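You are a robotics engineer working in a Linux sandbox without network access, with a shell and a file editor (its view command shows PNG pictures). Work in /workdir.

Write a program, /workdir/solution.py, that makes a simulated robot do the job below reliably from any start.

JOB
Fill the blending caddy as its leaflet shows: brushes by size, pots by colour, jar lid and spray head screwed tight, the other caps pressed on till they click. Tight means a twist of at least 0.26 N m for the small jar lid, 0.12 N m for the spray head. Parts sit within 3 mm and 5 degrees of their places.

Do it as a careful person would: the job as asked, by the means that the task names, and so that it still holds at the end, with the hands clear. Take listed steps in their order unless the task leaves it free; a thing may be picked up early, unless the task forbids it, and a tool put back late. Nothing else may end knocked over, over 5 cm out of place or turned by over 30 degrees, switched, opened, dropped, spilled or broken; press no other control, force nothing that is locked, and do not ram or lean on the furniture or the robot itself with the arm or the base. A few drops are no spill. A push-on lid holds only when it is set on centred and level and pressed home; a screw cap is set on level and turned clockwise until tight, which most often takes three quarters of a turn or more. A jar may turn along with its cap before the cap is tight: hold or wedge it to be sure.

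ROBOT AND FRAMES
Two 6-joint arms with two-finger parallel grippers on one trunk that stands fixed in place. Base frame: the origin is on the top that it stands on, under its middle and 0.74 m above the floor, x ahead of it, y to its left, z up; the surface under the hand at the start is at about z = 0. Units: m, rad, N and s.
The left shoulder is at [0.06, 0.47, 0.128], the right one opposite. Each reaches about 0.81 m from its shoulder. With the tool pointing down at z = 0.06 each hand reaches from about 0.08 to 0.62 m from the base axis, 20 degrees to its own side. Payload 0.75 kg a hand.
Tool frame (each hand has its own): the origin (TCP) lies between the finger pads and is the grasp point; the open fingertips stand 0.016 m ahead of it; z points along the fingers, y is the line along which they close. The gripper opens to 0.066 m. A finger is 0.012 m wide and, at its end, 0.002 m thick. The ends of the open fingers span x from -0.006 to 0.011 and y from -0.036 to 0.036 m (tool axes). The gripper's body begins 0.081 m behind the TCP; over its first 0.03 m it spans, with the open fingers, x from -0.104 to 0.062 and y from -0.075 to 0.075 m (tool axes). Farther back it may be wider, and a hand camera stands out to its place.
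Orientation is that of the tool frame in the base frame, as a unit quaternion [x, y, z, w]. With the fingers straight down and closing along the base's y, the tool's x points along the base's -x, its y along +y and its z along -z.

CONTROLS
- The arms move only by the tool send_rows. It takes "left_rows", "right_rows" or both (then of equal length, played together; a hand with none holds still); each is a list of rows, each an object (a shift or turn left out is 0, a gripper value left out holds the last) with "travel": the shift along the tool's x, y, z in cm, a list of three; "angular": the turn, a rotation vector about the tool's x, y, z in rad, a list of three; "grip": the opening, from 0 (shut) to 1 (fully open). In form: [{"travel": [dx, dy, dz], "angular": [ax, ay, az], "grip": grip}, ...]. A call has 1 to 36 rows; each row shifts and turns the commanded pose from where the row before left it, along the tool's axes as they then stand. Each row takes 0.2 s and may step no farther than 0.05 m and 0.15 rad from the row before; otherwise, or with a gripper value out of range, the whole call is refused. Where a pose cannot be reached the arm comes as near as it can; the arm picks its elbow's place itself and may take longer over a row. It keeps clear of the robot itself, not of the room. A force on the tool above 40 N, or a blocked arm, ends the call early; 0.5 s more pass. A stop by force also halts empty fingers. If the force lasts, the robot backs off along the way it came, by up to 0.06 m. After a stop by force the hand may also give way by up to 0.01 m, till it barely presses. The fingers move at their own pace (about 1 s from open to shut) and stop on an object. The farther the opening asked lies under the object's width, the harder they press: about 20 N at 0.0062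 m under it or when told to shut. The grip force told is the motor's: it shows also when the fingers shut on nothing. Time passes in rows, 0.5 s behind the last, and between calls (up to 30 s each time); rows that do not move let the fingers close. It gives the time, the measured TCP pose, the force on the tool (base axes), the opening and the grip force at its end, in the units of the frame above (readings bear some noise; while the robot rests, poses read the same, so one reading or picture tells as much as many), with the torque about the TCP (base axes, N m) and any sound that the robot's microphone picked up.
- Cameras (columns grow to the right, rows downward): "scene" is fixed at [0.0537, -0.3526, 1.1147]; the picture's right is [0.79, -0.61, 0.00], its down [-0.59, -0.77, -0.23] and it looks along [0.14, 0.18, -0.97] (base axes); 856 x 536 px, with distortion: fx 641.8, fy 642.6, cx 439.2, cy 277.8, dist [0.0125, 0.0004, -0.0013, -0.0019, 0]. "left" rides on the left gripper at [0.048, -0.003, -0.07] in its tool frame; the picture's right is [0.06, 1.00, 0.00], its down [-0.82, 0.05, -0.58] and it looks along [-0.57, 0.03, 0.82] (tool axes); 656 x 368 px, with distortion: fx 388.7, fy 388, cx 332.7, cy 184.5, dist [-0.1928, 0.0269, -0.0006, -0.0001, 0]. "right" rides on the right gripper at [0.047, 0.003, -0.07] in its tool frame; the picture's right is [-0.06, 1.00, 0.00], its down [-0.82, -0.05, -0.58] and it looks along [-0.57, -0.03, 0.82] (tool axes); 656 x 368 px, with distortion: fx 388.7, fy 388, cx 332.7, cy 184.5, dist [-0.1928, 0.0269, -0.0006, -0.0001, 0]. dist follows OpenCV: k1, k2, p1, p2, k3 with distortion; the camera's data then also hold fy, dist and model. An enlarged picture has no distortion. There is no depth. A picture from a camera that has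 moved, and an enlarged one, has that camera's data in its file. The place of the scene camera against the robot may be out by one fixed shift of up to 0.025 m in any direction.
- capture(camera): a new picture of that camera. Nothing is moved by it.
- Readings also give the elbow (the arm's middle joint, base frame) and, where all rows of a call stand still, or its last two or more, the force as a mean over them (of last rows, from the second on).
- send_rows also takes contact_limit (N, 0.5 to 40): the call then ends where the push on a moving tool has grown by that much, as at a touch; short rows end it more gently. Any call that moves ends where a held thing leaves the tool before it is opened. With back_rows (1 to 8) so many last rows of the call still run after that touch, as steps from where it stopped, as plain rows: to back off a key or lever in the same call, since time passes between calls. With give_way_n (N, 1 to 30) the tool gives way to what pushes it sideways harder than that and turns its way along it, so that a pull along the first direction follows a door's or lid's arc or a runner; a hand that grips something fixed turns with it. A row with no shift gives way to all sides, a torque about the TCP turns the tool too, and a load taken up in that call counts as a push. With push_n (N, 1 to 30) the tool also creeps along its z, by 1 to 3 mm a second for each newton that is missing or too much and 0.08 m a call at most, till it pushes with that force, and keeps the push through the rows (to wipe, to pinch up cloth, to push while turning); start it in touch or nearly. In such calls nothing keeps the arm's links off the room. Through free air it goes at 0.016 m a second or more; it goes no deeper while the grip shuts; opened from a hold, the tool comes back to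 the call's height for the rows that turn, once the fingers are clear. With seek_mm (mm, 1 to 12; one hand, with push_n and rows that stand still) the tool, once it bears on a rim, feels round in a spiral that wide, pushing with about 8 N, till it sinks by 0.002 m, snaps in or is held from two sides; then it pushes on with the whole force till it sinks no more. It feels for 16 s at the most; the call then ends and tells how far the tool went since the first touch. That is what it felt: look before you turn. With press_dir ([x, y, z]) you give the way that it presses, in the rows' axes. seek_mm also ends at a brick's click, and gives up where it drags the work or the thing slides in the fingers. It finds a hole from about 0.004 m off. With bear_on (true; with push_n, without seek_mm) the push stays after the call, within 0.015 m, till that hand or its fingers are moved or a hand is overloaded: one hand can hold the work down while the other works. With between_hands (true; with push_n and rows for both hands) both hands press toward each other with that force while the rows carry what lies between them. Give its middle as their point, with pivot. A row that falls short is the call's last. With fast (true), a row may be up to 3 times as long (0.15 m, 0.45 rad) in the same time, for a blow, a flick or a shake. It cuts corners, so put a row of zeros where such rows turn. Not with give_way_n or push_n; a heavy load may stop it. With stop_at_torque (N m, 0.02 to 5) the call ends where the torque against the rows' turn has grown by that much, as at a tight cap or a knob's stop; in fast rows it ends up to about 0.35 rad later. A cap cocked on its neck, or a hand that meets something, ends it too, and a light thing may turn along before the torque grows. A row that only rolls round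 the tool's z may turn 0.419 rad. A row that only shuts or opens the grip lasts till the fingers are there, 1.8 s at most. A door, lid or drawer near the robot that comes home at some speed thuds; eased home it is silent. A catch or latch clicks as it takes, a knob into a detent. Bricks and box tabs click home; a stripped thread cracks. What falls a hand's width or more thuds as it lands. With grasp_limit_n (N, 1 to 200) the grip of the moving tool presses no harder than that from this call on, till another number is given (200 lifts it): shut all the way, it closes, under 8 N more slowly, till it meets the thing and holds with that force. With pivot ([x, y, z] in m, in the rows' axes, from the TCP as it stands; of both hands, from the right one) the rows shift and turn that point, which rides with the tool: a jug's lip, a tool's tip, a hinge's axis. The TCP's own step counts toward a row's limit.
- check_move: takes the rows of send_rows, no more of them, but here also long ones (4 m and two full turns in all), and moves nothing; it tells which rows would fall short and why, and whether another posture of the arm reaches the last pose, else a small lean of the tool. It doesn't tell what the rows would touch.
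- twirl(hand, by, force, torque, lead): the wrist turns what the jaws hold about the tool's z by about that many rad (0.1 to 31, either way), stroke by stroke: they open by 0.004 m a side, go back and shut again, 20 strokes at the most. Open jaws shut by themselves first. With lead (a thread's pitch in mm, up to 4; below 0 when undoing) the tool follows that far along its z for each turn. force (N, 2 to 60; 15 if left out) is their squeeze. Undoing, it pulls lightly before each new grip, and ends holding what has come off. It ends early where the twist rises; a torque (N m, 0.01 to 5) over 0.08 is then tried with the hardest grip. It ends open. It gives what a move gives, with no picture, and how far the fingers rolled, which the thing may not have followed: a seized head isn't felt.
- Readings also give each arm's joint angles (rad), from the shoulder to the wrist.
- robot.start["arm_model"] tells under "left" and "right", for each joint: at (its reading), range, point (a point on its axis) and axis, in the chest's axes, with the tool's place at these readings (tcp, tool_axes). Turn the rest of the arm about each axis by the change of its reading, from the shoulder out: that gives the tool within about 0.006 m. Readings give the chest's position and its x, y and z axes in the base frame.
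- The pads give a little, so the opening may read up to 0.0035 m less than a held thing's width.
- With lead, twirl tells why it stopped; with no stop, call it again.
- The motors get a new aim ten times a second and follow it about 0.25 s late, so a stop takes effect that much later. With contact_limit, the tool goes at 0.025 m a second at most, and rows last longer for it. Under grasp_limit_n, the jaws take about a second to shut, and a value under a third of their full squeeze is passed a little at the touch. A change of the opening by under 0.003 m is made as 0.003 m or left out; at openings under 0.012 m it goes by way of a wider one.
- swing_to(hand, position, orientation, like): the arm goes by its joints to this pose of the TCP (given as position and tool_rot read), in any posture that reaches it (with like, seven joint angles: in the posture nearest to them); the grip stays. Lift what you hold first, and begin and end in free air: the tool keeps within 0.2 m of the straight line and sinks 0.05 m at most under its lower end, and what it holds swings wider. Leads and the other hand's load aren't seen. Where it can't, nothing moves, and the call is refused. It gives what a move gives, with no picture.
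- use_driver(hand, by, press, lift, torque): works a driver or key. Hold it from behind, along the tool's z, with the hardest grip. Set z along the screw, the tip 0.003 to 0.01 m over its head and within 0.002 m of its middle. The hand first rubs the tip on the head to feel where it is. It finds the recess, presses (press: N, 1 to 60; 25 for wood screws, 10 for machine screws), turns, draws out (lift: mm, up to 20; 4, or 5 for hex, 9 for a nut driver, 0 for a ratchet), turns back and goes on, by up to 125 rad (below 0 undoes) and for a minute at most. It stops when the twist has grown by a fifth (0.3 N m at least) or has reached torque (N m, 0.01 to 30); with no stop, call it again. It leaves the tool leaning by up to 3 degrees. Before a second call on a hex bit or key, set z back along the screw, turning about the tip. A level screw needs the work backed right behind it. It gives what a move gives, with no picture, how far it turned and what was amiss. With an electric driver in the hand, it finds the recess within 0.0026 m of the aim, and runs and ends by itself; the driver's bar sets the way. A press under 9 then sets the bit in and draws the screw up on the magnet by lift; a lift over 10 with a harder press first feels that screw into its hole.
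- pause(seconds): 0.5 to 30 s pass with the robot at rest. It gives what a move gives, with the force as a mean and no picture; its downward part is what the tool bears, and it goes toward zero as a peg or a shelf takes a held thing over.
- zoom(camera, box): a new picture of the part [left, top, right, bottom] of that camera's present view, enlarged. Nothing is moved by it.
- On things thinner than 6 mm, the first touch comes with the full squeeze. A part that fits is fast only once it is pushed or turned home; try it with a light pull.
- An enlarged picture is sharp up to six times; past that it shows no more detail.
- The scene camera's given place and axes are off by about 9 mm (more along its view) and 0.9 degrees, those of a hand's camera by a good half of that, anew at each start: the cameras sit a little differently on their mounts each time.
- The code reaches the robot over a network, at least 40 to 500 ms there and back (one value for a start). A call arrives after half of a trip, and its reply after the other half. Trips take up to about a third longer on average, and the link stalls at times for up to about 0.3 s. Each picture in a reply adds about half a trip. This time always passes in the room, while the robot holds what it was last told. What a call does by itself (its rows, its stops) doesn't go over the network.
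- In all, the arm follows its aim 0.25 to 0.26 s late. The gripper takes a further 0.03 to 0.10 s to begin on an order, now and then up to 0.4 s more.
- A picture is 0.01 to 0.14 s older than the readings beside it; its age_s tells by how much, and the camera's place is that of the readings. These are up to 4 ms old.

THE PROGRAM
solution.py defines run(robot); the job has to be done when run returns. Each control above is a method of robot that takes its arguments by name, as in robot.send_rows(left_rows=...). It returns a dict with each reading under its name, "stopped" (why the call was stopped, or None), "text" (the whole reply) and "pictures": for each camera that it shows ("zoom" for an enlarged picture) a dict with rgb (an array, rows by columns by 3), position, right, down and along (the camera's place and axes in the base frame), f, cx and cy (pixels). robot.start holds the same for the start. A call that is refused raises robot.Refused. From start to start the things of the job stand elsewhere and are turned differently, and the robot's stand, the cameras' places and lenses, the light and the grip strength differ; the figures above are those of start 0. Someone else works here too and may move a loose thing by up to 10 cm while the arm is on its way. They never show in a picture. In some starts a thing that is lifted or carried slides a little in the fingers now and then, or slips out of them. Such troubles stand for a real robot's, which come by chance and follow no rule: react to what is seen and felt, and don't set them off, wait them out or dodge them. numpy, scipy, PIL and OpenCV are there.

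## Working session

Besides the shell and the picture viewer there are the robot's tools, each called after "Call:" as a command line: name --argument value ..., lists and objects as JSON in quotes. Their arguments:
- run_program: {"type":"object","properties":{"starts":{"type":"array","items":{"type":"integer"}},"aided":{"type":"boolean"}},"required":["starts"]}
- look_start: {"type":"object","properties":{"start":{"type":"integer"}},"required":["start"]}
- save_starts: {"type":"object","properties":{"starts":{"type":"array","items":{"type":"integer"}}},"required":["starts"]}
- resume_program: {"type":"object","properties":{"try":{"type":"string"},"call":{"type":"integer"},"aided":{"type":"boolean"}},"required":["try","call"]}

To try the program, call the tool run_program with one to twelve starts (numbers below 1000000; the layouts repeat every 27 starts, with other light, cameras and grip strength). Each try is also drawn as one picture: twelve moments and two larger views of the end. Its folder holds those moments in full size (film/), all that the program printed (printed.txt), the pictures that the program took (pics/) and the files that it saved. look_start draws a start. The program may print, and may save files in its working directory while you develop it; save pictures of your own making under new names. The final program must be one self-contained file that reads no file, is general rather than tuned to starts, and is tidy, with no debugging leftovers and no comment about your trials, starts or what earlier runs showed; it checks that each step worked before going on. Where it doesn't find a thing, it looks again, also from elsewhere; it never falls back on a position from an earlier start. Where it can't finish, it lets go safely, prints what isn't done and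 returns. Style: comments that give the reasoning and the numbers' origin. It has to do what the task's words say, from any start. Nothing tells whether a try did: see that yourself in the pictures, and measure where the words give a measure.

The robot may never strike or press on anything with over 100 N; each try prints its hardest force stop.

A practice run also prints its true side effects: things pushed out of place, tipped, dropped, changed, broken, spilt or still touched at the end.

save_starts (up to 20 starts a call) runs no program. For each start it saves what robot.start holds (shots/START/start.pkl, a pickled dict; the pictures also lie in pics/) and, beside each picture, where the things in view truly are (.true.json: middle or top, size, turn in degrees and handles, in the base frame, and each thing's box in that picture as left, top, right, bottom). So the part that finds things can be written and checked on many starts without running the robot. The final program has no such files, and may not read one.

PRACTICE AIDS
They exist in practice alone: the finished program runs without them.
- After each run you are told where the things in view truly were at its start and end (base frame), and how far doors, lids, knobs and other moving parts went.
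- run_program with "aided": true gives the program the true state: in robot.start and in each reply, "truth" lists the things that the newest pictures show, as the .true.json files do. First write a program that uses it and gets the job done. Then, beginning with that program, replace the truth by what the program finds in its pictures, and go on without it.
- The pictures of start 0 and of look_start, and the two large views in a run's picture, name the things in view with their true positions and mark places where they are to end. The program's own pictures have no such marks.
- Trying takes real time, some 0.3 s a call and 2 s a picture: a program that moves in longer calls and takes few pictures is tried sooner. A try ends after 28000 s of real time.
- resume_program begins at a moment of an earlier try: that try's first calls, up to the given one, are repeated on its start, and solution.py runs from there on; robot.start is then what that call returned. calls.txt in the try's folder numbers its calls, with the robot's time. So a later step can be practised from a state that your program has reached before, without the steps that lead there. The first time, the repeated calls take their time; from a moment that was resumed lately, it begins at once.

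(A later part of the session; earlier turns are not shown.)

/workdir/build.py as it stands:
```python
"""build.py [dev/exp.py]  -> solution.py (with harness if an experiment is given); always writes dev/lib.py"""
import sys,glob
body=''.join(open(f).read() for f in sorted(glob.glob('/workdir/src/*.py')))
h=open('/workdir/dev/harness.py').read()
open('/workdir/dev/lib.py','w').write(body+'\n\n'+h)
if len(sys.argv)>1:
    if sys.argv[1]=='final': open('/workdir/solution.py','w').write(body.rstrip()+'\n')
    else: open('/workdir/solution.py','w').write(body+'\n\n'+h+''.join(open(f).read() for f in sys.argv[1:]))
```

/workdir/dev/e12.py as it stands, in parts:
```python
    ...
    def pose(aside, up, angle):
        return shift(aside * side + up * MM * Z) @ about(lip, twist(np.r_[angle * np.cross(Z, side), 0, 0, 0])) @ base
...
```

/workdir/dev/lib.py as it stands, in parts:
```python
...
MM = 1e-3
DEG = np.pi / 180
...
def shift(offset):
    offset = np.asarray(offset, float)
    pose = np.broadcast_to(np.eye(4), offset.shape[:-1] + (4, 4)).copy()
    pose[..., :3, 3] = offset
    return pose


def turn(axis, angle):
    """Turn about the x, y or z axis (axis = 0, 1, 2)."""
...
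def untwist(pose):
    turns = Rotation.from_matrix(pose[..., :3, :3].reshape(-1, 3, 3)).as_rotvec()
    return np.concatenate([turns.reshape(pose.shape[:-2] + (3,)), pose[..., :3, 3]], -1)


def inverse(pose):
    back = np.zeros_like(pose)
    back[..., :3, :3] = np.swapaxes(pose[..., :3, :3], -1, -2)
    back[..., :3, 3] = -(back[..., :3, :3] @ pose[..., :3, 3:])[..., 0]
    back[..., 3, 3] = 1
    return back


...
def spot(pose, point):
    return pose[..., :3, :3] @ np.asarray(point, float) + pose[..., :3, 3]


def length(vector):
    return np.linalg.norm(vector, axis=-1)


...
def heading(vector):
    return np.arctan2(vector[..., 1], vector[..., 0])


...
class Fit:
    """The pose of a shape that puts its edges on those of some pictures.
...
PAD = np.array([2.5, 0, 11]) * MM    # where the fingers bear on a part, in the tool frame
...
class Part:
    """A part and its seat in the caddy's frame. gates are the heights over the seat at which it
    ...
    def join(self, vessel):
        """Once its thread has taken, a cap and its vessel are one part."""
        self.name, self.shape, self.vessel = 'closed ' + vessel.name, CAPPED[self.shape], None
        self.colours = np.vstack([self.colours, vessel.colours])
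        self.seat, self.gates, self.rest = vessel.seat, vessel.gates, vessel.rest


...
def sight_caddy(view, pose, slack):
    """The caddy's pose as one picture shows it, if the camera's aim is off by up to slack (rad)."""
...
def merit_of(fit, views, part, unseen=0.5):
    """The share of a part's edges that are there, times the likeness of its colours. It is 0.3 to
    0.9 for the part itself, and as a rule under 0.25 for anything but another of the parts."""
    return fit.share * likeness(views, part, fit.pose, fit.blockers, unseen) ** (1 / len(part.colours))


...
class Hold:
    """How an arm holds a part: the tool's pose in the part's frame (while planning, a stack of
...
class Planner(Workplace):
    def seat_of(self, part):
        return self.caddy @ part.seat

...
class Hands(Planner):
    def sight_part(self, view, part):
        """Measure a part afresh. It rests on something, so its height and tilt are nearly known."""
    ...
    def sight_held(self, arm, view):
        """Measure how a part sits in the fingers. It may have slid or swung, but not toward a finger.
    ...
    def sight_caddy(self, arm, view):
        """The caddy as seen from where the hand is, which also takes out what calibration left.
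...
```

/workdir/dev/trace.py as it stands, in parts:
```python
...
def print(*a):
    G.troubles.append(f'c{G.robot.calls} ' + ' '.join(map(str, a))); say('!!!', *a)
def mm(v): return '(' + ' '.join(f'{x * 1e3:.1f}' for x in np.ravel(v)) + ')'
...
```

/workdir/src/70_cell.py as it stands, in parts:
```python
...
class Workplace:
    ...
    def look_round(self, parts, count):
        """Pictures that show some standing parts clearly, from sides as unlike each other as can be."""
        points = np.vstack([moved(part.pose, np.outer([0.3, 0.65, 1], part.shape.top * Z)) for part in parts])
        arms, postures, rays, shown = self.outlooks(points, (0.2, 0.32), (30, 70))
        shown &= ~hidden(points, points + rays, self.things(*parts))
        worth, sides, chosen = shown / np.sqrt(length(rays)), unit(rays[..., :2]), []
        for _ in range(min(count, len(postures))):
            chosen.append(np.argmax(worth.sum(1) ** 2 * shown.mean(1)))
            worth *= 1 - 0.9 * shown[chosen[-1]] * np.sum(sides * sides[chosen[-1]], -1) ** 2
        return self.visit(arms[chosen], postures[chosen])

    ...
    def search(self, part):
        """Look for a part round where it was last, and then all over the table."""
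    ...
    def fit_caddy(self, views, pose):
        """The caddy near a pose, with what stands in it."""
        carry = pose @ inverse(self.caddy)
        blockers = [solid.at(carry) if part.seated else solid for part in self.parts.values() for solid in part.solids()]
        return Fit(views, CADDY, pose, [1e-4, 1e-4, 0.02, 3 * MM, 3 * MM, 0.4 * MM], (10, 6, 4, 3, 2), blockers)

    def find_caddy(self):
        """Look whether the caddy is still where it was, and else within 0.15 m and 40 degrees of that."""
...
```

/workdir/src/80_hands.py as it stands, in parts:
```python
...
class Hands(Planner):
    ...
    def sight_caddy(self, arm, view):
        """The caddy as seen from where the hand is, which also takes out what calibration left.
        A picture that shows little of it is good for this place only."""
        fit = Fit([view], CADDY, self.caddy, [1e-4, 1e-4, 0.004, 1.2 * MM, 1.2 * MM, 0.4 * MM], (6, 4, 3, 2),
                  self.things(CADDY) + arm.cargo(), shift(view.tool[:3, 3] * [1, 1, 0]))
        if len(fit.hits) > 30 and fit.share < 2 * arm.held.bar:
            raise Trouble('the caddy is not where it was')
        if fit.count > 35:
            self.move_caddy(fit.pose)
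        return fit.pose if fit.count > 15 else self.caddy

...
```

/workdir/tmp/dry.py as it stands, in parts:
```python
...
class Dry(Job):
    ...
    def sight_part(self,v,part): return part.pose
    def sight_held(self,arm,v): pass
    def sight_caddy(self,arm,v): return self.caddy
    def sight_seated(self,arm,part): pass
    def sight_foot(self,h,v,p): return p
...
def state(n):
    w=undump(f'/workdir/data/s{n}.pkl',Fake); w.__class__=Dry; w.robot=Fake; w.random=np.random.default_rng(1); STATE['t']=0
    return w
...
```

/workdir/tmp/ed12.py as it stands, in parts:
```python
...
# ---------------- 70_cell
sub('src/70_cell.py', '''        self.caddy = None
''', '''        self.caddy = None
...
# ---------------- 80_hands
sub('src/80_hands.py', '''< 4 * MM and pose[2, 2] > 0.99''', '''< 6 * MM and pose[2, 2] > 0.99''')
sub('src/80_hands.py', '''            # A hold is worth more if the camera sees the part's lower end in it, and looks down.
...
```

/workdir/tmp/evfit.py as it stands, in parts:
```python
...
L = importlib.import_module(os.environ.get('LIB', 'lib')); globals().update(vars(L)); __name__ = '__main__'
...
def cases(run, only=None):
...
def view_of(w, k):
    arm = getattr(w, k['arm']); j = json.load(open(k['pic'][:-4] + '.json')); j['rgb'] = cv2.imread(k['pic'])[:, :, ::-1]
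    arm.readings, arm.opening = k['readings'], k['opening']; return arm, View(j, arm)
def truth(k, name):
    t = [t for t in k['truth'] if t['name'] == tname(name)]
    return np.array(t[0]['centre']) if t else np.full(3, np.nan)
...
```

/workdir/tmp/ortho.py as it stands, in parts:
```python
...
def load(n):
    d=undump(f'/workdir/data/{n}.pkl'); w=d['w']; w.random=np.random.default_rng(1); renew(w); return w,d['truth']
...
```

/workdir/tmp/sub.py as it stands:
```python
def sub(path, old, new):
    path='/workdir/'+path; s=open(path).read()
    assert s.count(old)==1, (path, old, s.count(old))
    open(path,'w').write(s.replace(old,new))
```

```bash
cd /workdir/tmp; python3 - <<'EOF'
from sub import sub
sub('src/70_cell.py', "np.argmax(worth.sum(1) ** 2 * shown.mean(1))", "worth.sum(1).argmax()")
EOF
cd ..; python3 build.py dev/trace.py; cat > tmp/ev2.py <<'EOF'
import sys; sys.argv[0] = 'x'
from evfit import *
import collections
L.Part.bar = 0; L.Part.touch_ups = 4
FS = []
_i = Fit.__init__
def _f(self, *a, **k): _i(self, *a, **k); FS.append(self)
Fit.__init__ = _f
def fit_of(p): return next(f for f in FS[::-1] if np.allclose(f.pose, p, atol=1e-7))
R = collections.defaultdict(list)
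for run in sys.argv[2:]:
    ct = np.array([t['centre'] for k in pickle.load(open(f'/workdir/runs/{run}/kept.pkl', 'rb')) for t in k['truth'] if t['name'] == 'blending caddy'][0]) * [1, 1, 0]
    for w, part, (k0, k1), mv, tn, take in cases(run, sys.argv[1]):
        FS.clear(); mid = (part.shape.top + part.shape.bottom) / 2 * Z
        arm, v = view_of(w, k0)
        try: new = w.sight_part(v, part); ft = fit_of(new); m = merit_of(ft, [v], part, .9) if L.__name__ == 'lib' else merit_of(ft, [v], part)
        except Trouble: m = 0
        arm, v1 = view_of(w, k1); arm.held = part; part.pose = None
        arm.hold = Hold(arm, None, float(re.search(r' w ([\d.]+)', take)[1]) * MM, 0); arm.grasp = arm.first_grasp = k1['first']
        w.sight_held(arm, v1); ft = fit_of(v1.tool @ arm.grasp)
        d = untwist(shift(-PAD) @ arm.grasp @ inverse(arm.first_grasp) @ shift(PAD))
        e = spot(v1.tool @ arm.grasp, mid) - truth(k1, part.name) - (w.caddy[:3, 3] - ct)
        w.sight_caddy(arm, v1); c = FS[-1]
        kind = part.name.split()[-1] if part.name != 'jar lid' else 'jarlid'
        R[kind].append((m, ft.share, abs(d[1]) / DEG, length(e[:2]) / MM, c.share if len(c.hits) > 30 else np.nan, len(c.hits), float(re.search(r'lean (\S+)', take)[1])))
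for k, r in R.items():
    r = np.array(r); p = lambda x: ' '.join(f'{v:.2f}' for v in np.nanpercentile(x, [0, 10, 50, 90, 100]))
    print(f'{k:8s} n{len(r)} merit {p(r[:,0])[:14]} | held {p(r[:,1])[:14]} | swing {p(r[:,2])[10:]} | err {p(r[:,3])[10:]} | caddy {p(r[:,4])[:14]} pts {np.min(r[:,5]):.0f} {np.median(r[:,5]):.0f}')
EOF
cd tmp; export OMP_NUM_THREADS=1; RUNS=$(cd ../runs; ls -d 047*); (LIB=lib_old python3 ev2.py . $RUNS > o_old.txt 2>&1 &) ; time python3 ev2.py . $RUNS 2>&1 | grep -v Warn; sleep 20; echo; grep -v Warn o_old.txt
```

```text
  return _nanquantile_unchecked(
bridge   n14 merit 0.53 0.55 0.65 | held 0.23 0.49 0.91 | swing 0.15 0.45 0.59 | err 0.59 1.58 8.54 | caddy 0.09 0.40 0.91 pts 67 94
brush    n46 merit 0.44 0.58 0.69 | held 0.61 0.69 0.83 | swing 0.30 0.49 1.27 | err 0.81 1.73 2.76 | caddy 0.86 0.86 0.89 pts 0 0
cup      n9 merit 0.61 0.64 0.73 | held 0.74 0.79 0.86 | swing 0.06 0.44 0.46 | err 0.54 1.66 2.56 | caddy 0.85 0.86 0.87 pts 0 52
jar      n9 merit 0.32 0.36 0.42 | held 0.34 0.35 0.61 | swing 0.36 1.78 2.01 | err 1.09 1.74 1.98 | caddy 0.94 0.94 0.97 pts 0 74
bottle   n8 merit 0.61 0.61 0.65 | held 0.70 0.74 0.81 | swing 0.19 0.44 0.59 | err 0.68 2.12 3.59 | caddy 0.85 0.86 0.95 pts 0 75
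jarlid   n9 merit 0.35 0.35 0.74 | held 0.85 0.89 1.00 | swing 0.10 2.15 4.08 | err n nan nan | caddy 0.77 0.81 0.87 pts 0 35
head     n8 merit 0.43 0.51 0.57 | held 0.39 0.42 0.56 | swing 0.51 0.89 1.12 | err n nan nan | caddy 0.82 0.83 0.85 pts 0 38
overcap  n7 merit 0.61 0.66 0.73 | held 0.82 0.83 0.90 | swing 1.50 3.03 4.58 | err n nan nan | caddy 0.89 0.89 0.89 pts 7 26
pot      n29 merit 0.35 0.38 0.51 | held 0.71 0.74 0.83 | swing 0.19 0.57 17.19 | err 0.87 1.33 1.89 | caddy 0.61 0.73 0.84 pts 19 38
lid      n28 merit 0.47 0.50 0.76 | held 0.75 0.82 0.99 | swing 0.14 0.45 0.70 | err 1.02 1.74 2.02 | caddy 0.43 0.49 0.65 pts 16 41

  return _nanquantile_unchecked(
bridge   n14 merit 0.44 0.47 0.55 | held 0.23 0.49 0.91 | swing 0.15 0.45 0.59 | err 0.59 1.58 8.54 | caddy 0.09 0.39 0.91 pts 67 96
brush    n46 merit 0.36 0.44 0.50 | held 0.61 0.69 0.83 | swing 0.30 0.49 1.27 | err 0.81 1.73 2.76 | caddy 0.86 0.86 0.89 pts 0 4
cup      n9 merit 0.36 0.37 0.41 | held 0.74 0.79 0.86 | swing 0.06 0.44 0.46 | err 0.54 1.66 2.56 | caddy 0.83 0.84 0.87 pts 0 54
jar      n9 merit 0.24 0.25 0.32 | held 0.34 0.35 0.60 | swing 0.42 1.78 2.01 | err 1.09 1.74 1.98 | caddy 0.94 0.95 0.97 pts 0 71
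bottle   n8 merit 0.34 0.35 0.38 | held 0.71 0.75 0.80 | swing 0.14 0.48 0.61 | err 0.67 2.11 3.58 | caddy 0.93 0.94 0.97 pts 0 74
jarlid   n9 merit 0.29 0.30 0.69 | held 0.87 0.92 1.00 | swing 0.39 2.60 4.08 | err n nan nan | caddy 0.77 0.83 0.92 pts 0 35
head     n8 merit 0.41 0.42 0.50 | held 0.34 0.45 0.59 | swing 0.54 2.07 4.46 | err n nan nan | caddy 0.82 0.83 0.95 pts 0 37
overcap  n7 merit 0.47 0.49 0.56 | held 0.82 0.82 0.90 | swing 1.44 2.61 4.05 | err n nan nan | caddy 0.89 0.89 0.89 pts 3 13
pot      n29 merit 0.24 0.27 0.40 | held 0.58 0.71 0.80 | swing 0.15 0.89 17.28 | err 0.87 1.52 1.67 | caddy 0.48 0.72 0.82 pts 9 28
lid      n28 merit 0.38 0.43 0.67 | held 0.75 0.82 0.99 | swing 0.14 0.55 2.49 | err 1.01 1.74 2.02 | caddy 0.50 0.51 0.55 pts 8 18
real	1m0.847s
user	0m57.362s
sys	0m2.436s
```

```bash
cd /workdir/tmp; export OMP_NUM_THREADS=1; python3 - <<'EOF'
from sub import sub
sub('src/80_hands.py', "fit.share < 2 * arm.held.bar", "fit.share < 1.5 * arm.held.bar")
sub('tmp/ev2.py', "        kind = ", """        if abs(d[1]) > 3.5 * DEG or ft.share < .3 or length(e[:2]) > 3 * MM: print(run, part.name, k1['call'], take[-60:], f'swing {d[1] / DEG:.1f} share {ft.share:.2f}', mm(e), mm(d[3:]))
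        kind = """)
EOF
RUNS=$(cd ../runs; ls -d 047*); python3 ev2.py 'pot|bridge|bottle|lid|overcap' $RUNS 2>&1 | grep ^047
```

```text
047_start11 jar lid 604  left lean -30 head -120 w 47.2 gap 7.0 at (552.7 12.4 -0.5) swing -4.1 share 1.00 (  nan   nan   nan) (  0.7  -0.5  -0.5)
047_start11 purple pot 1273 t right lean 0 head 90 w 38.0 gap 7.0 at (226.4 -274.7 18.3) swing -17.2 share 0.86 (  0.7  -1.7   0.1) ( -3.8   0.1   0.6)
047_start12 bottle 670 e left lean -10 head 180 w 36.0 gap 7.0 at (510.8 185.7 1.1) swing -0.2 share 0.76 ( -2.1   2.9   0.2) ( -0.1   0.2   0.1)
047_start13 bridge 348  right lean 0 head -90 w 34.0 gap 7.0 at (352.2 -216.2 25.3) swing 0.6 share 0.41 ( -7.8  -3.4  -0.5) ( -1.2   0.3   2.0)
047_start4 overcap 1157 right lean -60 head -90 w 21.5 gap 7.0 at (74.0 -150.0 11.0) swing 4.6 share 0.94 (  nan   nan   nan) ( -4.0   0.5  -0.0)
047_start6 bridge 129 right lean -15 head 90 w 34.0 gap 7.0 at (288.0 -407.6 -0.6) swing 0.1 share 0.23 (  0.8  -1.4  -1.3) ( -0.8   0.3   0.2)
```

```bash
cd /workdir; python3 build.py dev/trace.py; cd tmp; export OMP_NUM_THREADS=1; python3 - <<'EOF'
from sub import sub
sub('tmp/dry.py', "    def sight_held(self,arm,v): pass", "    def sight_held(self,arm,v): return 1\n    def find_caddy(self): self.jostled=False\n    def fit_caddy(self,v,p): return type('F',(),dict(count=0,share=0))")
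sub('tmp/dry.py', "    def sight_seated(self,arm,part): pass", """    def sight_seated(self,views,part):
        if isinstance(part.shape,Brush) and part.touch_ups in (4,3) and not getattr(part,'k',0)==2 and (not getattr(part,'k',0) or len(views)>3): part.k=getattr(part,'k',0)+1; part.pose=part.pose@turn(2,np.random.rand()*6)@turn(0,.045); part.pose=part.pose@turn(2,-heading((inverse(self.seat_of(part))@part.pose)[:3,0]))""")
sub('tmp/dry.py', "w.robot=Fake;", "w.robot=Fake; w.jostled=False; Part.bar=.2; Part.touch_ups=4;")
EOF
(python3 dry.py 0 1 3 5 6 9 > o1.txt 2>&1 &); time python3 dry.py 12 13 16 20 24 26; sleep 15; cat o1.txt
```

```text
12 cpu 76 mv 1027 jar:l-30[3] bottle:l10>S jar lid:l-10>S spray head:r80(1) teal pot:l30[4] white lid:l-10>S
13 cpu 42 mv 1145 overcap:r80g>S cup:l10>S spray head:l120w4>S teal lid:l-30>S green brush:l-75(4)[5]
16 cpu 44 mv 1155 cup:r-40>S overcap:r-70>S spray head:r-20(4) purple lid:l-10>S blue brush:r-55[3]
20 cpu 42 mv 1100 jar lid:r40>S spray head:r110w4(2)>S overcap:r-90g>S bridge:r-15(3) red brush:r-65[3]
24 cpu 45 mv 952 jar:l0>S bottle:l0>S jar lid:r-30(1) spray head:r-100w4>S white lid:l-10>S
26 cpu 46 mv 956 black brush:r-55>S blue brush:r-75>S jar:l10>S jar lid:l-10>S spray head:r-20(4)
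0 cpu 43 mv 1127 spray head:r-80>S overcap:r-80>S bridge:r-15(4) jar lid:l-10>S
1 cpu 41 mv 1126 spray head:r-120w4>S overcap:r-80>S bridge:r-15(3) cup:l-40>S jar lid:l-20>S spray head:r-80>Se0.4
3 cpu 44 mv 1096 spray head:r-80>S overcap:r-80(5)>S red brush:r-55[4] blue brush:r-65(2)[3]
5 cpu 42 mv 1111 overcap:r-80>S bridge:r0g(2) spray head:l130w4>S purple lid:r-30(2) blue brush:r-65g[3]
6 cpu 39 mv 1084 bottle:r-40>S overcap:r-80>S cup:l0>S spray head:r-30(3) purple lid:r-30(3) red brush:r-65[3]
9 cpu 43 mv 1003 black brush:r-55>S blue brush:r-75>S jar lid:l-30>S spray head:r-60(2)[5]
real	4m56.470s
user	4m52.041s
sys	0m2.790s
```

Call:
run_program --starts '[14,15,16,17,18,19,20,21,22,23,24,25]' --aided true

```text
start 14: the program ran to its end; ended at 4169 s after 2403 calls; force stops 0; side effects: none; picture: runs/052_start14/film.png
truly, at the start (base frame, m): blending caddy middle [0.306, -0.169, 0.045], turned -93.0 degrees; white paint pot middle [0.284, 0.021, 0.022], turned -108.0 degrees; teal paint pot middle [0.085, -0.022, 0.022], turned -96.0 degrees; blue paint pot middle [0.077, -0.119, 0.022], turned 99.0 degrees; purple paint pot middle [0.249, 0.091, 0.022], turned -94.0 degrees; small mist bottle middle [0.572, 0.145, 0.037], turned -17.0 degrees; small retarder jar middle [0.355, 0.15, 0.031], turned -92.0 degrees; rinse cup middle [0.558, 0.02, 0.033], turned 83.0 degrees; brush bridge middle [0.351, -0.361, 0.005], turned -2.0 degrees; white blending brush middle [0.306, -0.527, 0.018], turned 96.0 degrees; green blending brush middle [0.297, -0.424, 0.019], turned 96.0 degrees; blue blending brush middle [0.319, -0.633, 0.02], turned 96.0 degrees; red blending brush middle [0.307, -0.476, 0.021], turned 96.0 degrees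; black blending brush middle [0.32, -0.58, 0.021], turned 96.0 degrees; white pot lid middle [0.275, 0.174, 0.006], turned -85.0 degrees; teal pot lid middle [0.357, 0.02, 0.006], turned -90.0 degrees
truly, at the end (base frame, m): blending caddy middle [0.306, -0.17, 0.045], turned -93.0 degrees; white paint pot middle [0.246, -0.069, 0.034], turned 169.0 degrees; teal paint pot middle [0.243, -0.135, 0.034], turned -101.0 degrees; blue paint pot middle [0.24, -0.199, 0.034], turned 99.0 degrees; purple paint pot middle [0.237, -0.265, 0.034], turned 144.0 degrees; small mist bottle middle [0.312, -0.08, 0.049], turned 94.0 degrees; small retarder jar middle [0.309, -0.171, 0.043], turned 65.0 degrees; rinse cup middle [0.305, -0.259, 0.045], turned 156.0 degrees; brush bridge middle [0.381, -0.173, 0.079], turned -92.0 degrees; white blending brush middle [0.384, -0.076, 0.116], turned 73.0 degrees; green blending brush middle [0.383, -0.116, 0.117], turned 86.0 degrees; blue blending brush middle [0.382, -0.159, 0.119], turned 101.0 degrees; red blending brush middle [0.38, -0.209, 0.122], turned 88.0 degrees; black blending brush middle [0.377, -0.26, 0.124], turned 88.0 degrees; white pot lid middle [0.246, -0.069, 0.053], turned 169.0 degrees; teal pot lid middle [0.243, -0.135, 0.053], turned -108.0 degrees
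whi 2.1/1/-15 | gre 0.2/0/-2 | blu 1.2/0/13 | red 2.2/2/0 | bla 2.9/3/0
[c2403 p312 sim 4169 real 4416 wait 4150] cpu 179 up:red up:red up:red up:red up:whi up:whi T0.42 spray head:3+ T0.25 seek:purple lid seek:blue lid final:black brush,blue brush,green brush,white brush up:bla up:bla up:bla up:bla up:blu up:blu up:gre up:gre up:gre up:gre up:gre up:gre green brush:1+ up:gre up:whi up:whi final:blue brush,green brush,white brush up:blu up:gre up:whi up:whi
c1251 Trouble: the right arm was stopped: stopped in row 7 (right hand): the held thing left the tool; the commanded pose is now the measured one.
c1878 Trouble: the green brush is not where it was.
c1969 Trouble: the left arm cannot go straight there.
c2402 The caddy is filled.

start 15: the program ran to its end; ended at 2563 s after 1537 calls; force stops 1, the hardest at 41 N; side effects: none; picture: runs/052_start15/film.png
truly, at the start (base frame, m): blending caddy middle [0.297, -0.176, 0.045], turned -90.0 degrees; white paint pot middle [0.268, 0.03, 0.022], turned -88.0 degrees; teal paint pot middle [0.213, 0.101, 0.022], turned -63.0 degrees; blue paint pot middle [0.085, -0.053, 0.022], turned -81.0 degrees; purple paint pot middle [0.291, 0.11, 0.022], turned -114.0 degrees; small mist bottle middle [0.164, 0.265, 0.037], turned 115.0 degrees; small retarder jar middle [0.395, 0.216, 0.031], turned -159.0 degrees; rinse cup middle [0.489, 0.199, 0.033], turned 126.0 degrees; brush bridge middle [0.345, -0.355, 0.005], turned 0.0 degrees; white blending brush middle [0.358, -0.521, 0.018], turned 102.0 degrees; green blending brush middle [0.338, -0.42, 0.019], turned 102.0 degrees; blue blending brush middle [0.383, -0.625, 0.02], turned 102.0 degrees; red blending brush middle [0.353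, -0.471, 0.021], turned 102.0 degrees; black blending brush middle [0.377, -0.572, 0.021], turned 102.0 degrees; white pot lid middle [0.297, 0.181, 0.006], turned -69.0 degrees; teal pot lid middle [0.383, 0.021, 0.006], turned 22.0 degrees
truly, at the end (base frame, m): blending caddy middle [0.297, -0.176, 0.045], turned -90.0 degrees; white paint pot middle [0.233, -0.077, 0.034], turned -165.0 degrees; teal paint pot middle [0.232, -0.144, 0.034], turned -153.0 degrees; blue paint pot middle [0.231, -0.209, 0.034], turned 159.0 degrees; purple paint pot middle [0.231, -0.274, 0.034], turned 125.0 degrees; small mist bottle middle [0.3, -0.086, 0.049], turned 74.0 degrees; small retarder jar middle [0.3, -0.176, 0.043], turned 81.0 degrees; rinse cup middle [0.3, -0.266, 0.045], turned -69.0 degrees; brush bridge middle [0.372, -0.176, 0.079], turned -90.0 degrees; white blending brush middle [0.372, -0.081, 0.116], turned 89.0 degrees; green blending brush middle [0.375, -0.117, 0.117], turned 96.0 degrees; blue blending brush middle [0.375, -0.161, 0.119], turned 90.0 degrees; red blending brush middle [0.357, -0.209, 0.092], turned 93.0 degrees; black blending brush middle [0.373, -0.263, 0.124], turned 92.0 degrees; white pot lid middle [0.233, -0.077, 0.053], turned 172.0 degrees; teal pot lid middle [0.232, -0.144, 0.053], turned 82.0 degrees
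whi 0.0/0/-1 | gre 3.6/3/6 | blu 3.0/3/-0 | red 15.0/95/3 | bla 3.1/3/2
[c1537 p201 sim 2563 real 3691 wait 2925] cpu 661 up:bla up:gre up:gre up:gre up:gre T0.49 spray head:1+ T0.35 seek:white lid final:black brush,red brush,blue brush,white brush up:bla up:bla up:bla
c1345 A picture is left out: the right arm fell short by 0.017 m.
c1438 Trouble: no free way for the right arm.
c1440 Trouble: no free way for the right arm.
c1442 Trouble: no free way for the right arm.
c1444 Trouble: no free way for the right arm.
c1446 Trouble: no free way for the right arm.
c1454 Trouble: the right arm was stopped: stopped in row 1 (right hand): the force on the tool passed its limit at 41 N (the readings are from after the stop); the commanded pose is now the measured one.
c1456 Trouble: no free way for the right arm.
c1485 Trouble: there is no way to bring the red brush within reach.
c1495 Trouble: there is no way to bring the red brush within reach.
c1505 Trouble: there is no way to bring the red brush within reach.
c1515 Trouble: there is no way to bring the red brush within reach.
c1525 Trouble: there is no way to bring the red brush within reach.
c1535 Trouble: there is no way to bring the red brush within reach.
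c1535 Giving up: 8 attempts with the red brush have failed.
c1536 Not done: red brush, blue brush, white brush.

start 16: the program ran to its end; ended at 2667 s after 1714 calls; force stops 0; side effects: kit brush38 is still touched; picture: runs/052_start16/film.png
truly, at the start (base frame, m): blending caddy middle [0.271, -0.12, 0.045], turned -93.0 degrees; white paint pot middle [0.284, 0.066, 0.022], turned -90.0 degrees; teal paint pot middle [0.201, 0.092, 0.022], turned 84.0 degrees; blue paint pot middle [0.093, 0.083, 0.022], turned -157.0 degrees; purple paint pot middle [0.296, 0.151, 0.022], turned 5.0 degrees; small mist bottle middle [0.573, 0.018, 0.037], turned -138.0 degrees; small retarder jar middle [0.359, 0.218, 0.031], turned -80.0 degrees; rinse cup middle [0.58, -0.063, 0.033], turned 142.0 degrees; brush bridge middle [0.335, -0.313, 0.005], turned -4.0 degrees; white blending brush middle [0.315, -0.475, 0.018], turned 89.0 degrees; green blending brush middle [0.318, -0.372, 0.019], turned 89.0 degrees; blue blending brush middle [0.316, -0.582, 0.02], turned 89.0 degrees; red blending brush middle [0.322, -0.426, 0.021], turned 89.0 degrees; black blending brush middle [0.322, -0.53, 0.021], turned 89.0 degrees; white pot lid middle [0.239, 0.221, 0.006], turned 29.0 degrees; teal pot lid middle [0.356, 0.072, 0.006], turned -95.0 degrees
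truly, at the end (base frame, m): blending caddy middle [0.271, -0.12, 0.045], turned -93.0 degrees; white paint pot middle [0.21, -0.018, 0.034], turned -17.0 degrees; teal paint pot middle [0.208, -0.084, 0.034], turned -13.0 degrees; blue paint pot middle [0.204, -0.151, 0.034], turned 111.0 degrees; purple paint pot middle [0.201, -0.217, 0.034], turned -103.0 degrees; small mist bottle middle [0.278, -0.031, 0.049], turned 113.0 degrees; small retarder jar middle [0.274, -0.121, 0.043], turned 99.0 degrees; rinse cup middle [0.269, -0.211, 0.045], turned 80.0 degrees; brush bridge middle [0.347, -0.124, 0.079], turned -93.0 degrees; white blending brush middle [0.352, -0.029, 0.116], turned 103.0 degrees; green blending brush middle [0.351, -0.065, 0.117], turned 75.0 degrees; blue blending brush middle [0.347, -0.11, 0.119], turned 87.0 degrees; red blending brush middle [0.339, -0.46, 0.333], turned -86.0 degrees; black blending brush middle [0.342, -0.214, 0.124], turned 87.0 degrees; white pot lid middle [0.21, -0.018, 0.053], turned -93.0 degrees; teal pot lid middle [0.208, -0.084, 0.053], turned -82.0 degrees
whi 2.1/0/15 | gre 2.9/2/-13 | blu 1.8/0/-1 | red 302.9/76/6 | bla 0.9/0/-1
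[c1714 p218 sim 2667 real 3379 wait 3186] cpu 131 up:bla up:gre up:gre up:whi up:whi up:whi up:whi jar:1+ seek:jar lid T0.41 spray head:1+ T0.27 closed bottle:1+ seek:blue lid seek:teal lid seek:white lid final:black brush,red brush,blue brush,green brush,white brush up:bla up:red
c120 Trouble: the overcap is not where it was.
c924 Trouble: the left arm fell short by 0.017 m.
c1052 Trouble: the right arm fell short by 0.016 m.
c1441 Trouble: the right arm fell short by 0.017 m.
c1466 Trouble: the right arm fell short by 0.018 m.
c1696 Trouble: no free way for the right arm.
c1698 Trouble: the red brush cannot be put down as it is held.
c1700 Trouble: the red brush cannot be put down as it is held.
c1702 Trouble: the red brush cannot be put down as it is held.
c1704 Trouble: the red brush cannot be put down as it is held.
c1706 Trouble: the red brush cannot be put down as it is held.
c1708 Trouble: the red brush cannot be put down as it is held.
c1710 Trouble: the red brush cannot be put down as it is held.
c1712 Trouble: the red brush cannot be put down as it is held.
c1712 Giving up: the hands cannot be freed.
c1713 Not done: red brush, blue brush, green brush, white brush.

start 17: the program ran to its end; ended at 2685 s after 1751 calls; force stops 0; side effects: none; picture: runs/052_start17/film.png
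truly, at the start (base frame, m): blending caddy middle [0.304, -0.175, 0.045], turned -89.0 degrees; white paint pot middle [0.269, 0.031, 0.022], turned -96.0 degrees; teal paint pot middle [0.115, 0.078, 0.022], turned -104.0 degrees; blue paint pot middle [0.205, 0.038, 0.022], turned -81.0 degrees; purple paint pot middle [0.258, 0.105, 0.022], turned -85.0 degrees; small mist bottle middle [0.137, 0.231, 0.037], turned 115.0 degrees; small retarder jar middle [0.459, 0.168, 0.031], turned -65.0 degrees; rinse cup middle [0.087, -0.06, 0.033], turned -7.0 degrees; brush bridge middle [0.345, -0.355, 0.005], turned 0.0 degrees; white blending brush middle [0.319, -0.523, 0.018], turned 99.0 degrees; green blending brush middle [0.304, -0.421, 0.019], turned 99.0 degrees; blue blending brush middle [0.339, -0.628, 0.02], turned 99.0 degrees; red blending brush middle [0.317, -0.473, 0.021], turned 99.0 degrees; black blending brush middle [0.336, -0.575, 0.021], turned 99.0 degrees; white pot lid middle [0.343, 0.196, 0.006], turned -106.0 degrees; teal pot lid middle [0.357, 0.02, 0.006], turned -90.0 degrees
truly, at the end (base frame, m): blending caddy middle [0.304, -0.175, 0.045], turned -89.0 degrees; white paint pot middle [0.238, -0.077, 0.034], turned -168.0 degrees; teal paint pot middle [0.239, -0.142, 0.034], turned 170.0 degrees; blue paint pot middle [0.241, -0.209, 0.034], turned 11.0 degrees; purple paint pot middle [0.241, -0.274, 0.034], turned 172.0 degrees; small mist bottle middle [0.305, -0.084, 0.049], turned 50.0 degrees; small retarder jar middle [0.306, -0.174, 0.043], turned 158.0 degrees; rinse cup middle [0.308, -0.265, 0.045], turned -80.0 degrees; brush bridge middle [0.379, -0.173, 0.079], turned -89.0 degrees; white blending brush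 middle [0.378, -0.079, 0.116], turned 72.0 degrees; green blending brush middle [0.38, -0.114, 0.117], turned 102.0 degrees; blue blending brush middle [0.379, -0.158, 0.119], turned 99.0 degrees; red blending brush middle [0.378, -0.207, 0.122], turned 90.0 degrees; black blending brush middle [0.38, -0.264, 0.124], turned 89.0 degrees; white pot lid middle [0.238, -0.077, 0.053], turned 135.0 degrees; teal pot lid middle [0.239, -0.142, 0.053], turned -118.0 degrees
whi 1.5/0/-19 | gre 3.3/3/11 | blu 0.4/0/8 | red 1.8/0/-1 | bla 1.4/0/-2
[c1751 p218 sim 2684 real 3229 wait 3018] cpu 124 up:blu up:blu up:blu up:blu up:gre up:gre up:gre up:whi up:whi up:whi T0.37 spray head:2+ T0.23 seek:blue lid final:black brush,red brush,blue brush,green brush up:bla up:red up:red up:blu up:gre final:black brush,red brush,white brush up:bla up:red up:whi up:whi up:whi
c1750 The caddy is filled.

start 18: the program ran to its end; ended at 2742 s after 1708 calls; force stops 0; side effects: none; picture: runs/052_start18/film.png
truly, at the start (base frame, m): blending caddy middle [0.297, -0.214, 0.045], turned -91.0 degrees; white paint pot middle [0.274, -0.032, 0.022], turned -89.0 degrees; teal paint pot middle [0.109, 0.028, 0.022], turned -140.0 degrees; blue paint pot middle [0.055, -0.195, 0.022], turned -30.0 degrees; purple paint pot middle [0.239, 0.044, 0.022], turned -86.0 degrees; small mist bottle middle [0.441, -0.199, 0.037], turned -97.0 degrees; small retarder jar middle [0.444, 0.135, 0.031], turned -79.0 degrees; rinse cup middle [0.559, 0.005, 0.033], turned 102.0 degrees; brush bridge middle [0.345, -0.405, 0.005], turned 0.0 degrees; white blending brush middle [0.296, -0.561, 0.018], turned 88.0 degrees; green blending brush middle [0.301, -0.458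, 0.019], turned 88.0 degrees; blue blending brush middle [0.294, -0.668, 0.02], turned 88.0 degrees; red blending brush middle [0.303, -0.511, 0.021], turned 88.0 degrees; black blending brush middle [0.302, -0.615, 0.021], turned 88.0 degrees; white pot lid middle [0.265, 0.138, 0.006], turned -88.0 degrees; teal pot lid middle [0.354, -0.026, 0.006], turned -99.0 degrees
truly, at the end (base frame, m): blending caddy middle [0.297, -0.214, 0.045], turned -91.0 degrees; white paint pot middle [0.234, -0.114, 0.034], turned 166.0 degrees; teal paint pot middle [0.233, -0.179, 0.034], turned 161.0 degrees; blue paint pot middle [0.232, -0.245, 0.034], turned -90.0 degrees; purple paint pot middle [0.231, -0.311, 0.034], turned 18.0 degrees; small mist bottle middle [0.302, -0.123, 0.049], turned -100.0 degrees; small retarder jar middle [0.3, -0.213, 0.043], turned 140.0 degrees; rinse cup middle [0.298, -0.303, 0.045], turned -78.0 degrees; brush bridge middle [0.373, -0.216, 0.079], turned -91.0 degrees; white blending brush middle [0.374, -0.121, 0.116], turned 99.0 degrees; green blending brush middle [0.373, -0.158, 0.117], turned 104.0 degrees; blue blending brush middle [0.373, -0.2, 0.119], turned 102.0 degrees; red blending brush middle [0.371, -0.249, 0.122], turned 95.0 degrees; black blending brush middle [0.369, -0.305, 0.124], turned 92.0 degrees; white pot lid middle [0.234, -0.114, 0.053], turned 152.0 degrees; teal pot lid middle [0.233, -0.179, 0.053], turned -131.0 degrees
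whi 0.4/0/10 | gre 0.6/0/15 | blu 0.9/0/13 | red 0.6/0/6 | bla 1.2/1/3
[c1708 p204 sim 2741 real 3302 wait 3073] cpu 130 up:whi T0.40 T0.24 seek:teal lid final:red brush,blue brush,green brush,white brush up:red up:blu up:blu up:blu up:blu up:gre up:gre up:whi final:black brush,white brush up:bla up:whi up:whi
c1146 Trouble: the right arm fell short by 0.017 m.
c1707 The caddy is filled.

start 19: the program ran to its end; ended at 3403 s after 2078 calls; force stops 0; side effects: none; picture: runs/052_start19/film.png
truly, at the start (base frame, m): blending caddy middle [0.295, -0.22, 0.045], turned -90.0 degrees; white paint pot middle [0.269, -0.024, 0.022], turned -86.0 degrees; teal paint pot middle [0.083, -0.102, 0.022], turned 5.0 degrees; blue paint pot middle [0.18, -0.028, 0.022], turned -113.0 degrees; purple paint pot middle [0.292, 0.037, 0.022], turned -88.0 degrees; small mist bottle middle [0.538, 0.07, 0.037], turned -86.0 degrees; small retarder jar middle [0.406, 0.142, 0.031], turned -79.0 degrees; rinse cup middle [0.127, 0.05, 0.033], turned 81.0 degrees; brush bridge middle [0.345, -0.405, 0.005], turned 0.0 degrees; white blending brush middle [0.298, -0.564, 0.018], turned 90.0 degrees; green blending brush middle [0.298, -0.461, 0.019], turned 90.0 degrees; blue blending brush middle [0.301, -0.671, 0.02], turned 90.0 degrees; red blending brush middle [0.303, -0.514, 0.021], turned 90.0 degrees; black blending brush middle [0.306, -0.618, 0.021], turned 90.0 degrees; white pot lid middle [0.245, 0.111, 0.006], turned -126.0 degrees; teal pot lid middle [0.334, -0.031, 0.006], turned -83.0 degrees
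truly, at the end (base frame, m): blending caddy middle [0.295, -0.219, 0.045], turned -90.0 degrees; white paint pot middle [0.23, -0.12, 0.034], turned -84.0 degrees; teal paint pot middle [0.23, -0.186, 0.034], turned -24.0 degrees; blue paint pot middle [0.229, -0.252, 0.034], turned -174.0 degrees; purple paint pot middle [0.229, -0.318, 0.034], turned 16.0 degrees; small mist bottle middle [0.298, -0.13, 0.049], turned 83.0 degrees; small retarder jar middle [0.288, -0.242, 0.048], turned 148.0 degrees; rinse cup middle [0.299, -0.31, 0.045], turned 35.0 degrees; brush bridge middle [0.371, -0.219, 0.079], turned -90.0 degrees; white blending brush middle [0.37, -0.122, 0.116], turned 88.0 degrees; green blending brush middle [0.373, -0.16, 0.117], turned 86.0 degrees; blue blending brush middle [0.436, -0.217, 0.059], turned 109.0 degrees; red blending brush middle [0.373, -0.253, 0.122], turned 91.0 degrees; black blending brush middle [0.372, -0.307, 0.124], turned 84.0 degrees; white pot lid middle [0.23, -0.12, 0.053], turned 130.0 degrees; teal pot lid middle [0.23, -0.186, 0.053], turned -79.0 degrees
jar (22.9 -10.2 3.2)/85 | whi 1.6/2/-2 | gre 3.7/3/-4 | blu 67.5/123/19 | red 2.8/2/1 | bla 1.8/2/-6
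[c2078 p389 sim 3402 real 3838 wait 3558] cpu 176 up:bla up:blu up:blu up:blu up:blu up:gre up:gre up:gre up:gre jar:1+ seek:jar lid T0.37 spray head:2+ T0.48 seek:teal lid final:black brush,red brush,blue brush,green brush,white brush,white pot up:bla up:red up:blu blue brush:2+
c1374 Trouble: the right arm fell short by 0.016 m.
c1395 Trouble: the fingers closed to 0 mm on the teal lid.
c1673 Trouble: the blue brush is not seen in its seat.
c1752 Trouble: the blue brush is nowhere to be seen.
c1791 A picture is left out: the left arm fell short by 0.021 m.
c1835 Trouble: the blue brush is nowhere to be seen.
c1918 Trouble: the blue brush is nowhere to be seen.
c1997 Trouble: the blue brush is nowhere to be seen.
c2076 Trouble: the blue brush is nowhere to be seen.
c2076 Giving up: 8 attempts with the blue brush have failed.
c2077 Not done: blue brush, green brush, white brush, white pot.

start 20: the program ran to its end; ended at 1542 s after 822 calls; force stops 0; side effects: none; picture: runs/052_start20/film.png
truly, at the start (base frame, m): blending caddy middle [0.295, -0.22, 0.045], turned -90.0 degrees; white paint pot middle [0.288, -0.03, 0.022], turned -162.0 degrees; teal paint pot middle [0.099, 0.027, 0.022], turned -125.0 degrees; blue paint pot middle [0.101, -0.118, 0.022], turned -105.0 degrees; purple paint pot middle [0.224, 0.029, 0.022], turned -107.0 degrees; small mist bottle middle [0.577, 0.199, 0.037], turned 101.0 degrees; small retarder jar middle [0.356, 0.153, 0.031], turned 27.0 degrees; rinse cup middle [0.479, 0.113, 0.033], turned -25.0 degrees; brush bridge middle [0.345, -0.405, 0.005], turned 0.0 degrees; white blending brush middle [0.298, -0.557, 0.018], turned 90.0 degrees; green blending brush middle [0.299, -0.454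, 0.019], turned 90.0 degrees; blue blending brush middle [0.301, -0.664, 0.02], turned 90.0 degrees; red blending brush middle [0.303, -0.507, 0.021], turned 90.0 degrees; black blending brush middle [0.306, -0.611, 0.021], turned 90.0 degrees; white pot lid middle [0.269, 0.102, 0.006], turned -80.0 degrees; teal pot lid middle [0.378, 0.003, 0.006], turned -90.0 degrees
truly, at the end (base frame, m): blending caddy middle [0.295, -0.22, 0.045], turned -90.0 degrees; white paint pot middle [0.288, -0.03, 0.022], turned -162.0 degrees; teal paint pot middle [0.099, 0.027, 0.022], turned -125.0 degrees; blue paint pot middle [0.101, -0.118, 0.022], turned -105.0 degrees; purple paint pot middle [0.224, 0.029, 0.022], turned -107.0 degrees; small mist bottle middle [0.297, -0.13, 0.049], turned 10.0 degrees; small retarder jar middle [0.297, -0.22, 0.043], turned -93.0 degrees; rinse cup middle [0.299, -0.31, 0.045], turned -116.0 degrees; brush bridge middle [0.37, -0.22, 0.079], turned -90.0 degrees; white blending brush middle [0.371, -0.125, 0.116], turned 80.0 degrees; green blending brush middle [0.372, -0.162, 0.117], turned 96.0 degrees; blue blending brush middle [0.371, -0.208, 0.119], turned 89.0 degrees; red blending brush middle [0.369, -0.254, 0.122], turned 91.0 degrees; black blending brush middle [0.37, -0.313, 0.124], turned 90.0 degrees; white pot lid middle [0.269, 0.102, 0.006], turned -80.0 degrees; teal pot lid middle [0.378, 0.003, 0.006], turned -90.0 degrees
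white pot (-91.0 58.0 -11.0)/0 | teal pot (-214.0 -131.0 -11.0)/0 | blue pot (-135.0 -129.0 -11.0)/0 | purple pot (-348.0 -6.0 -11.0)/0 | whi 1.0/0/-10 | gre 2.2/2/6 | blu 3.2/3/-1 | red 1.0/0/1 | bla 3.0/2/0 | white lid (-223.0 39.0 -46.1)/0 | teal lid (-190.0 148.0 -46.1)/0
[c822 p140 sim 1542 real 1869 wait 1718] cpu 80 up:bla up:gre up:gre up:whi up:whi
c743 Trouble: neither hand can get at the jar lid.
c755 Trouble: neither hand can get at the jar lid.
c765 Trouble: neither hand can get at the jar lid.
c776 Trouble: neither hand can get at the jar lid.
c789 Trouble: neither hand can get at the jar lid.
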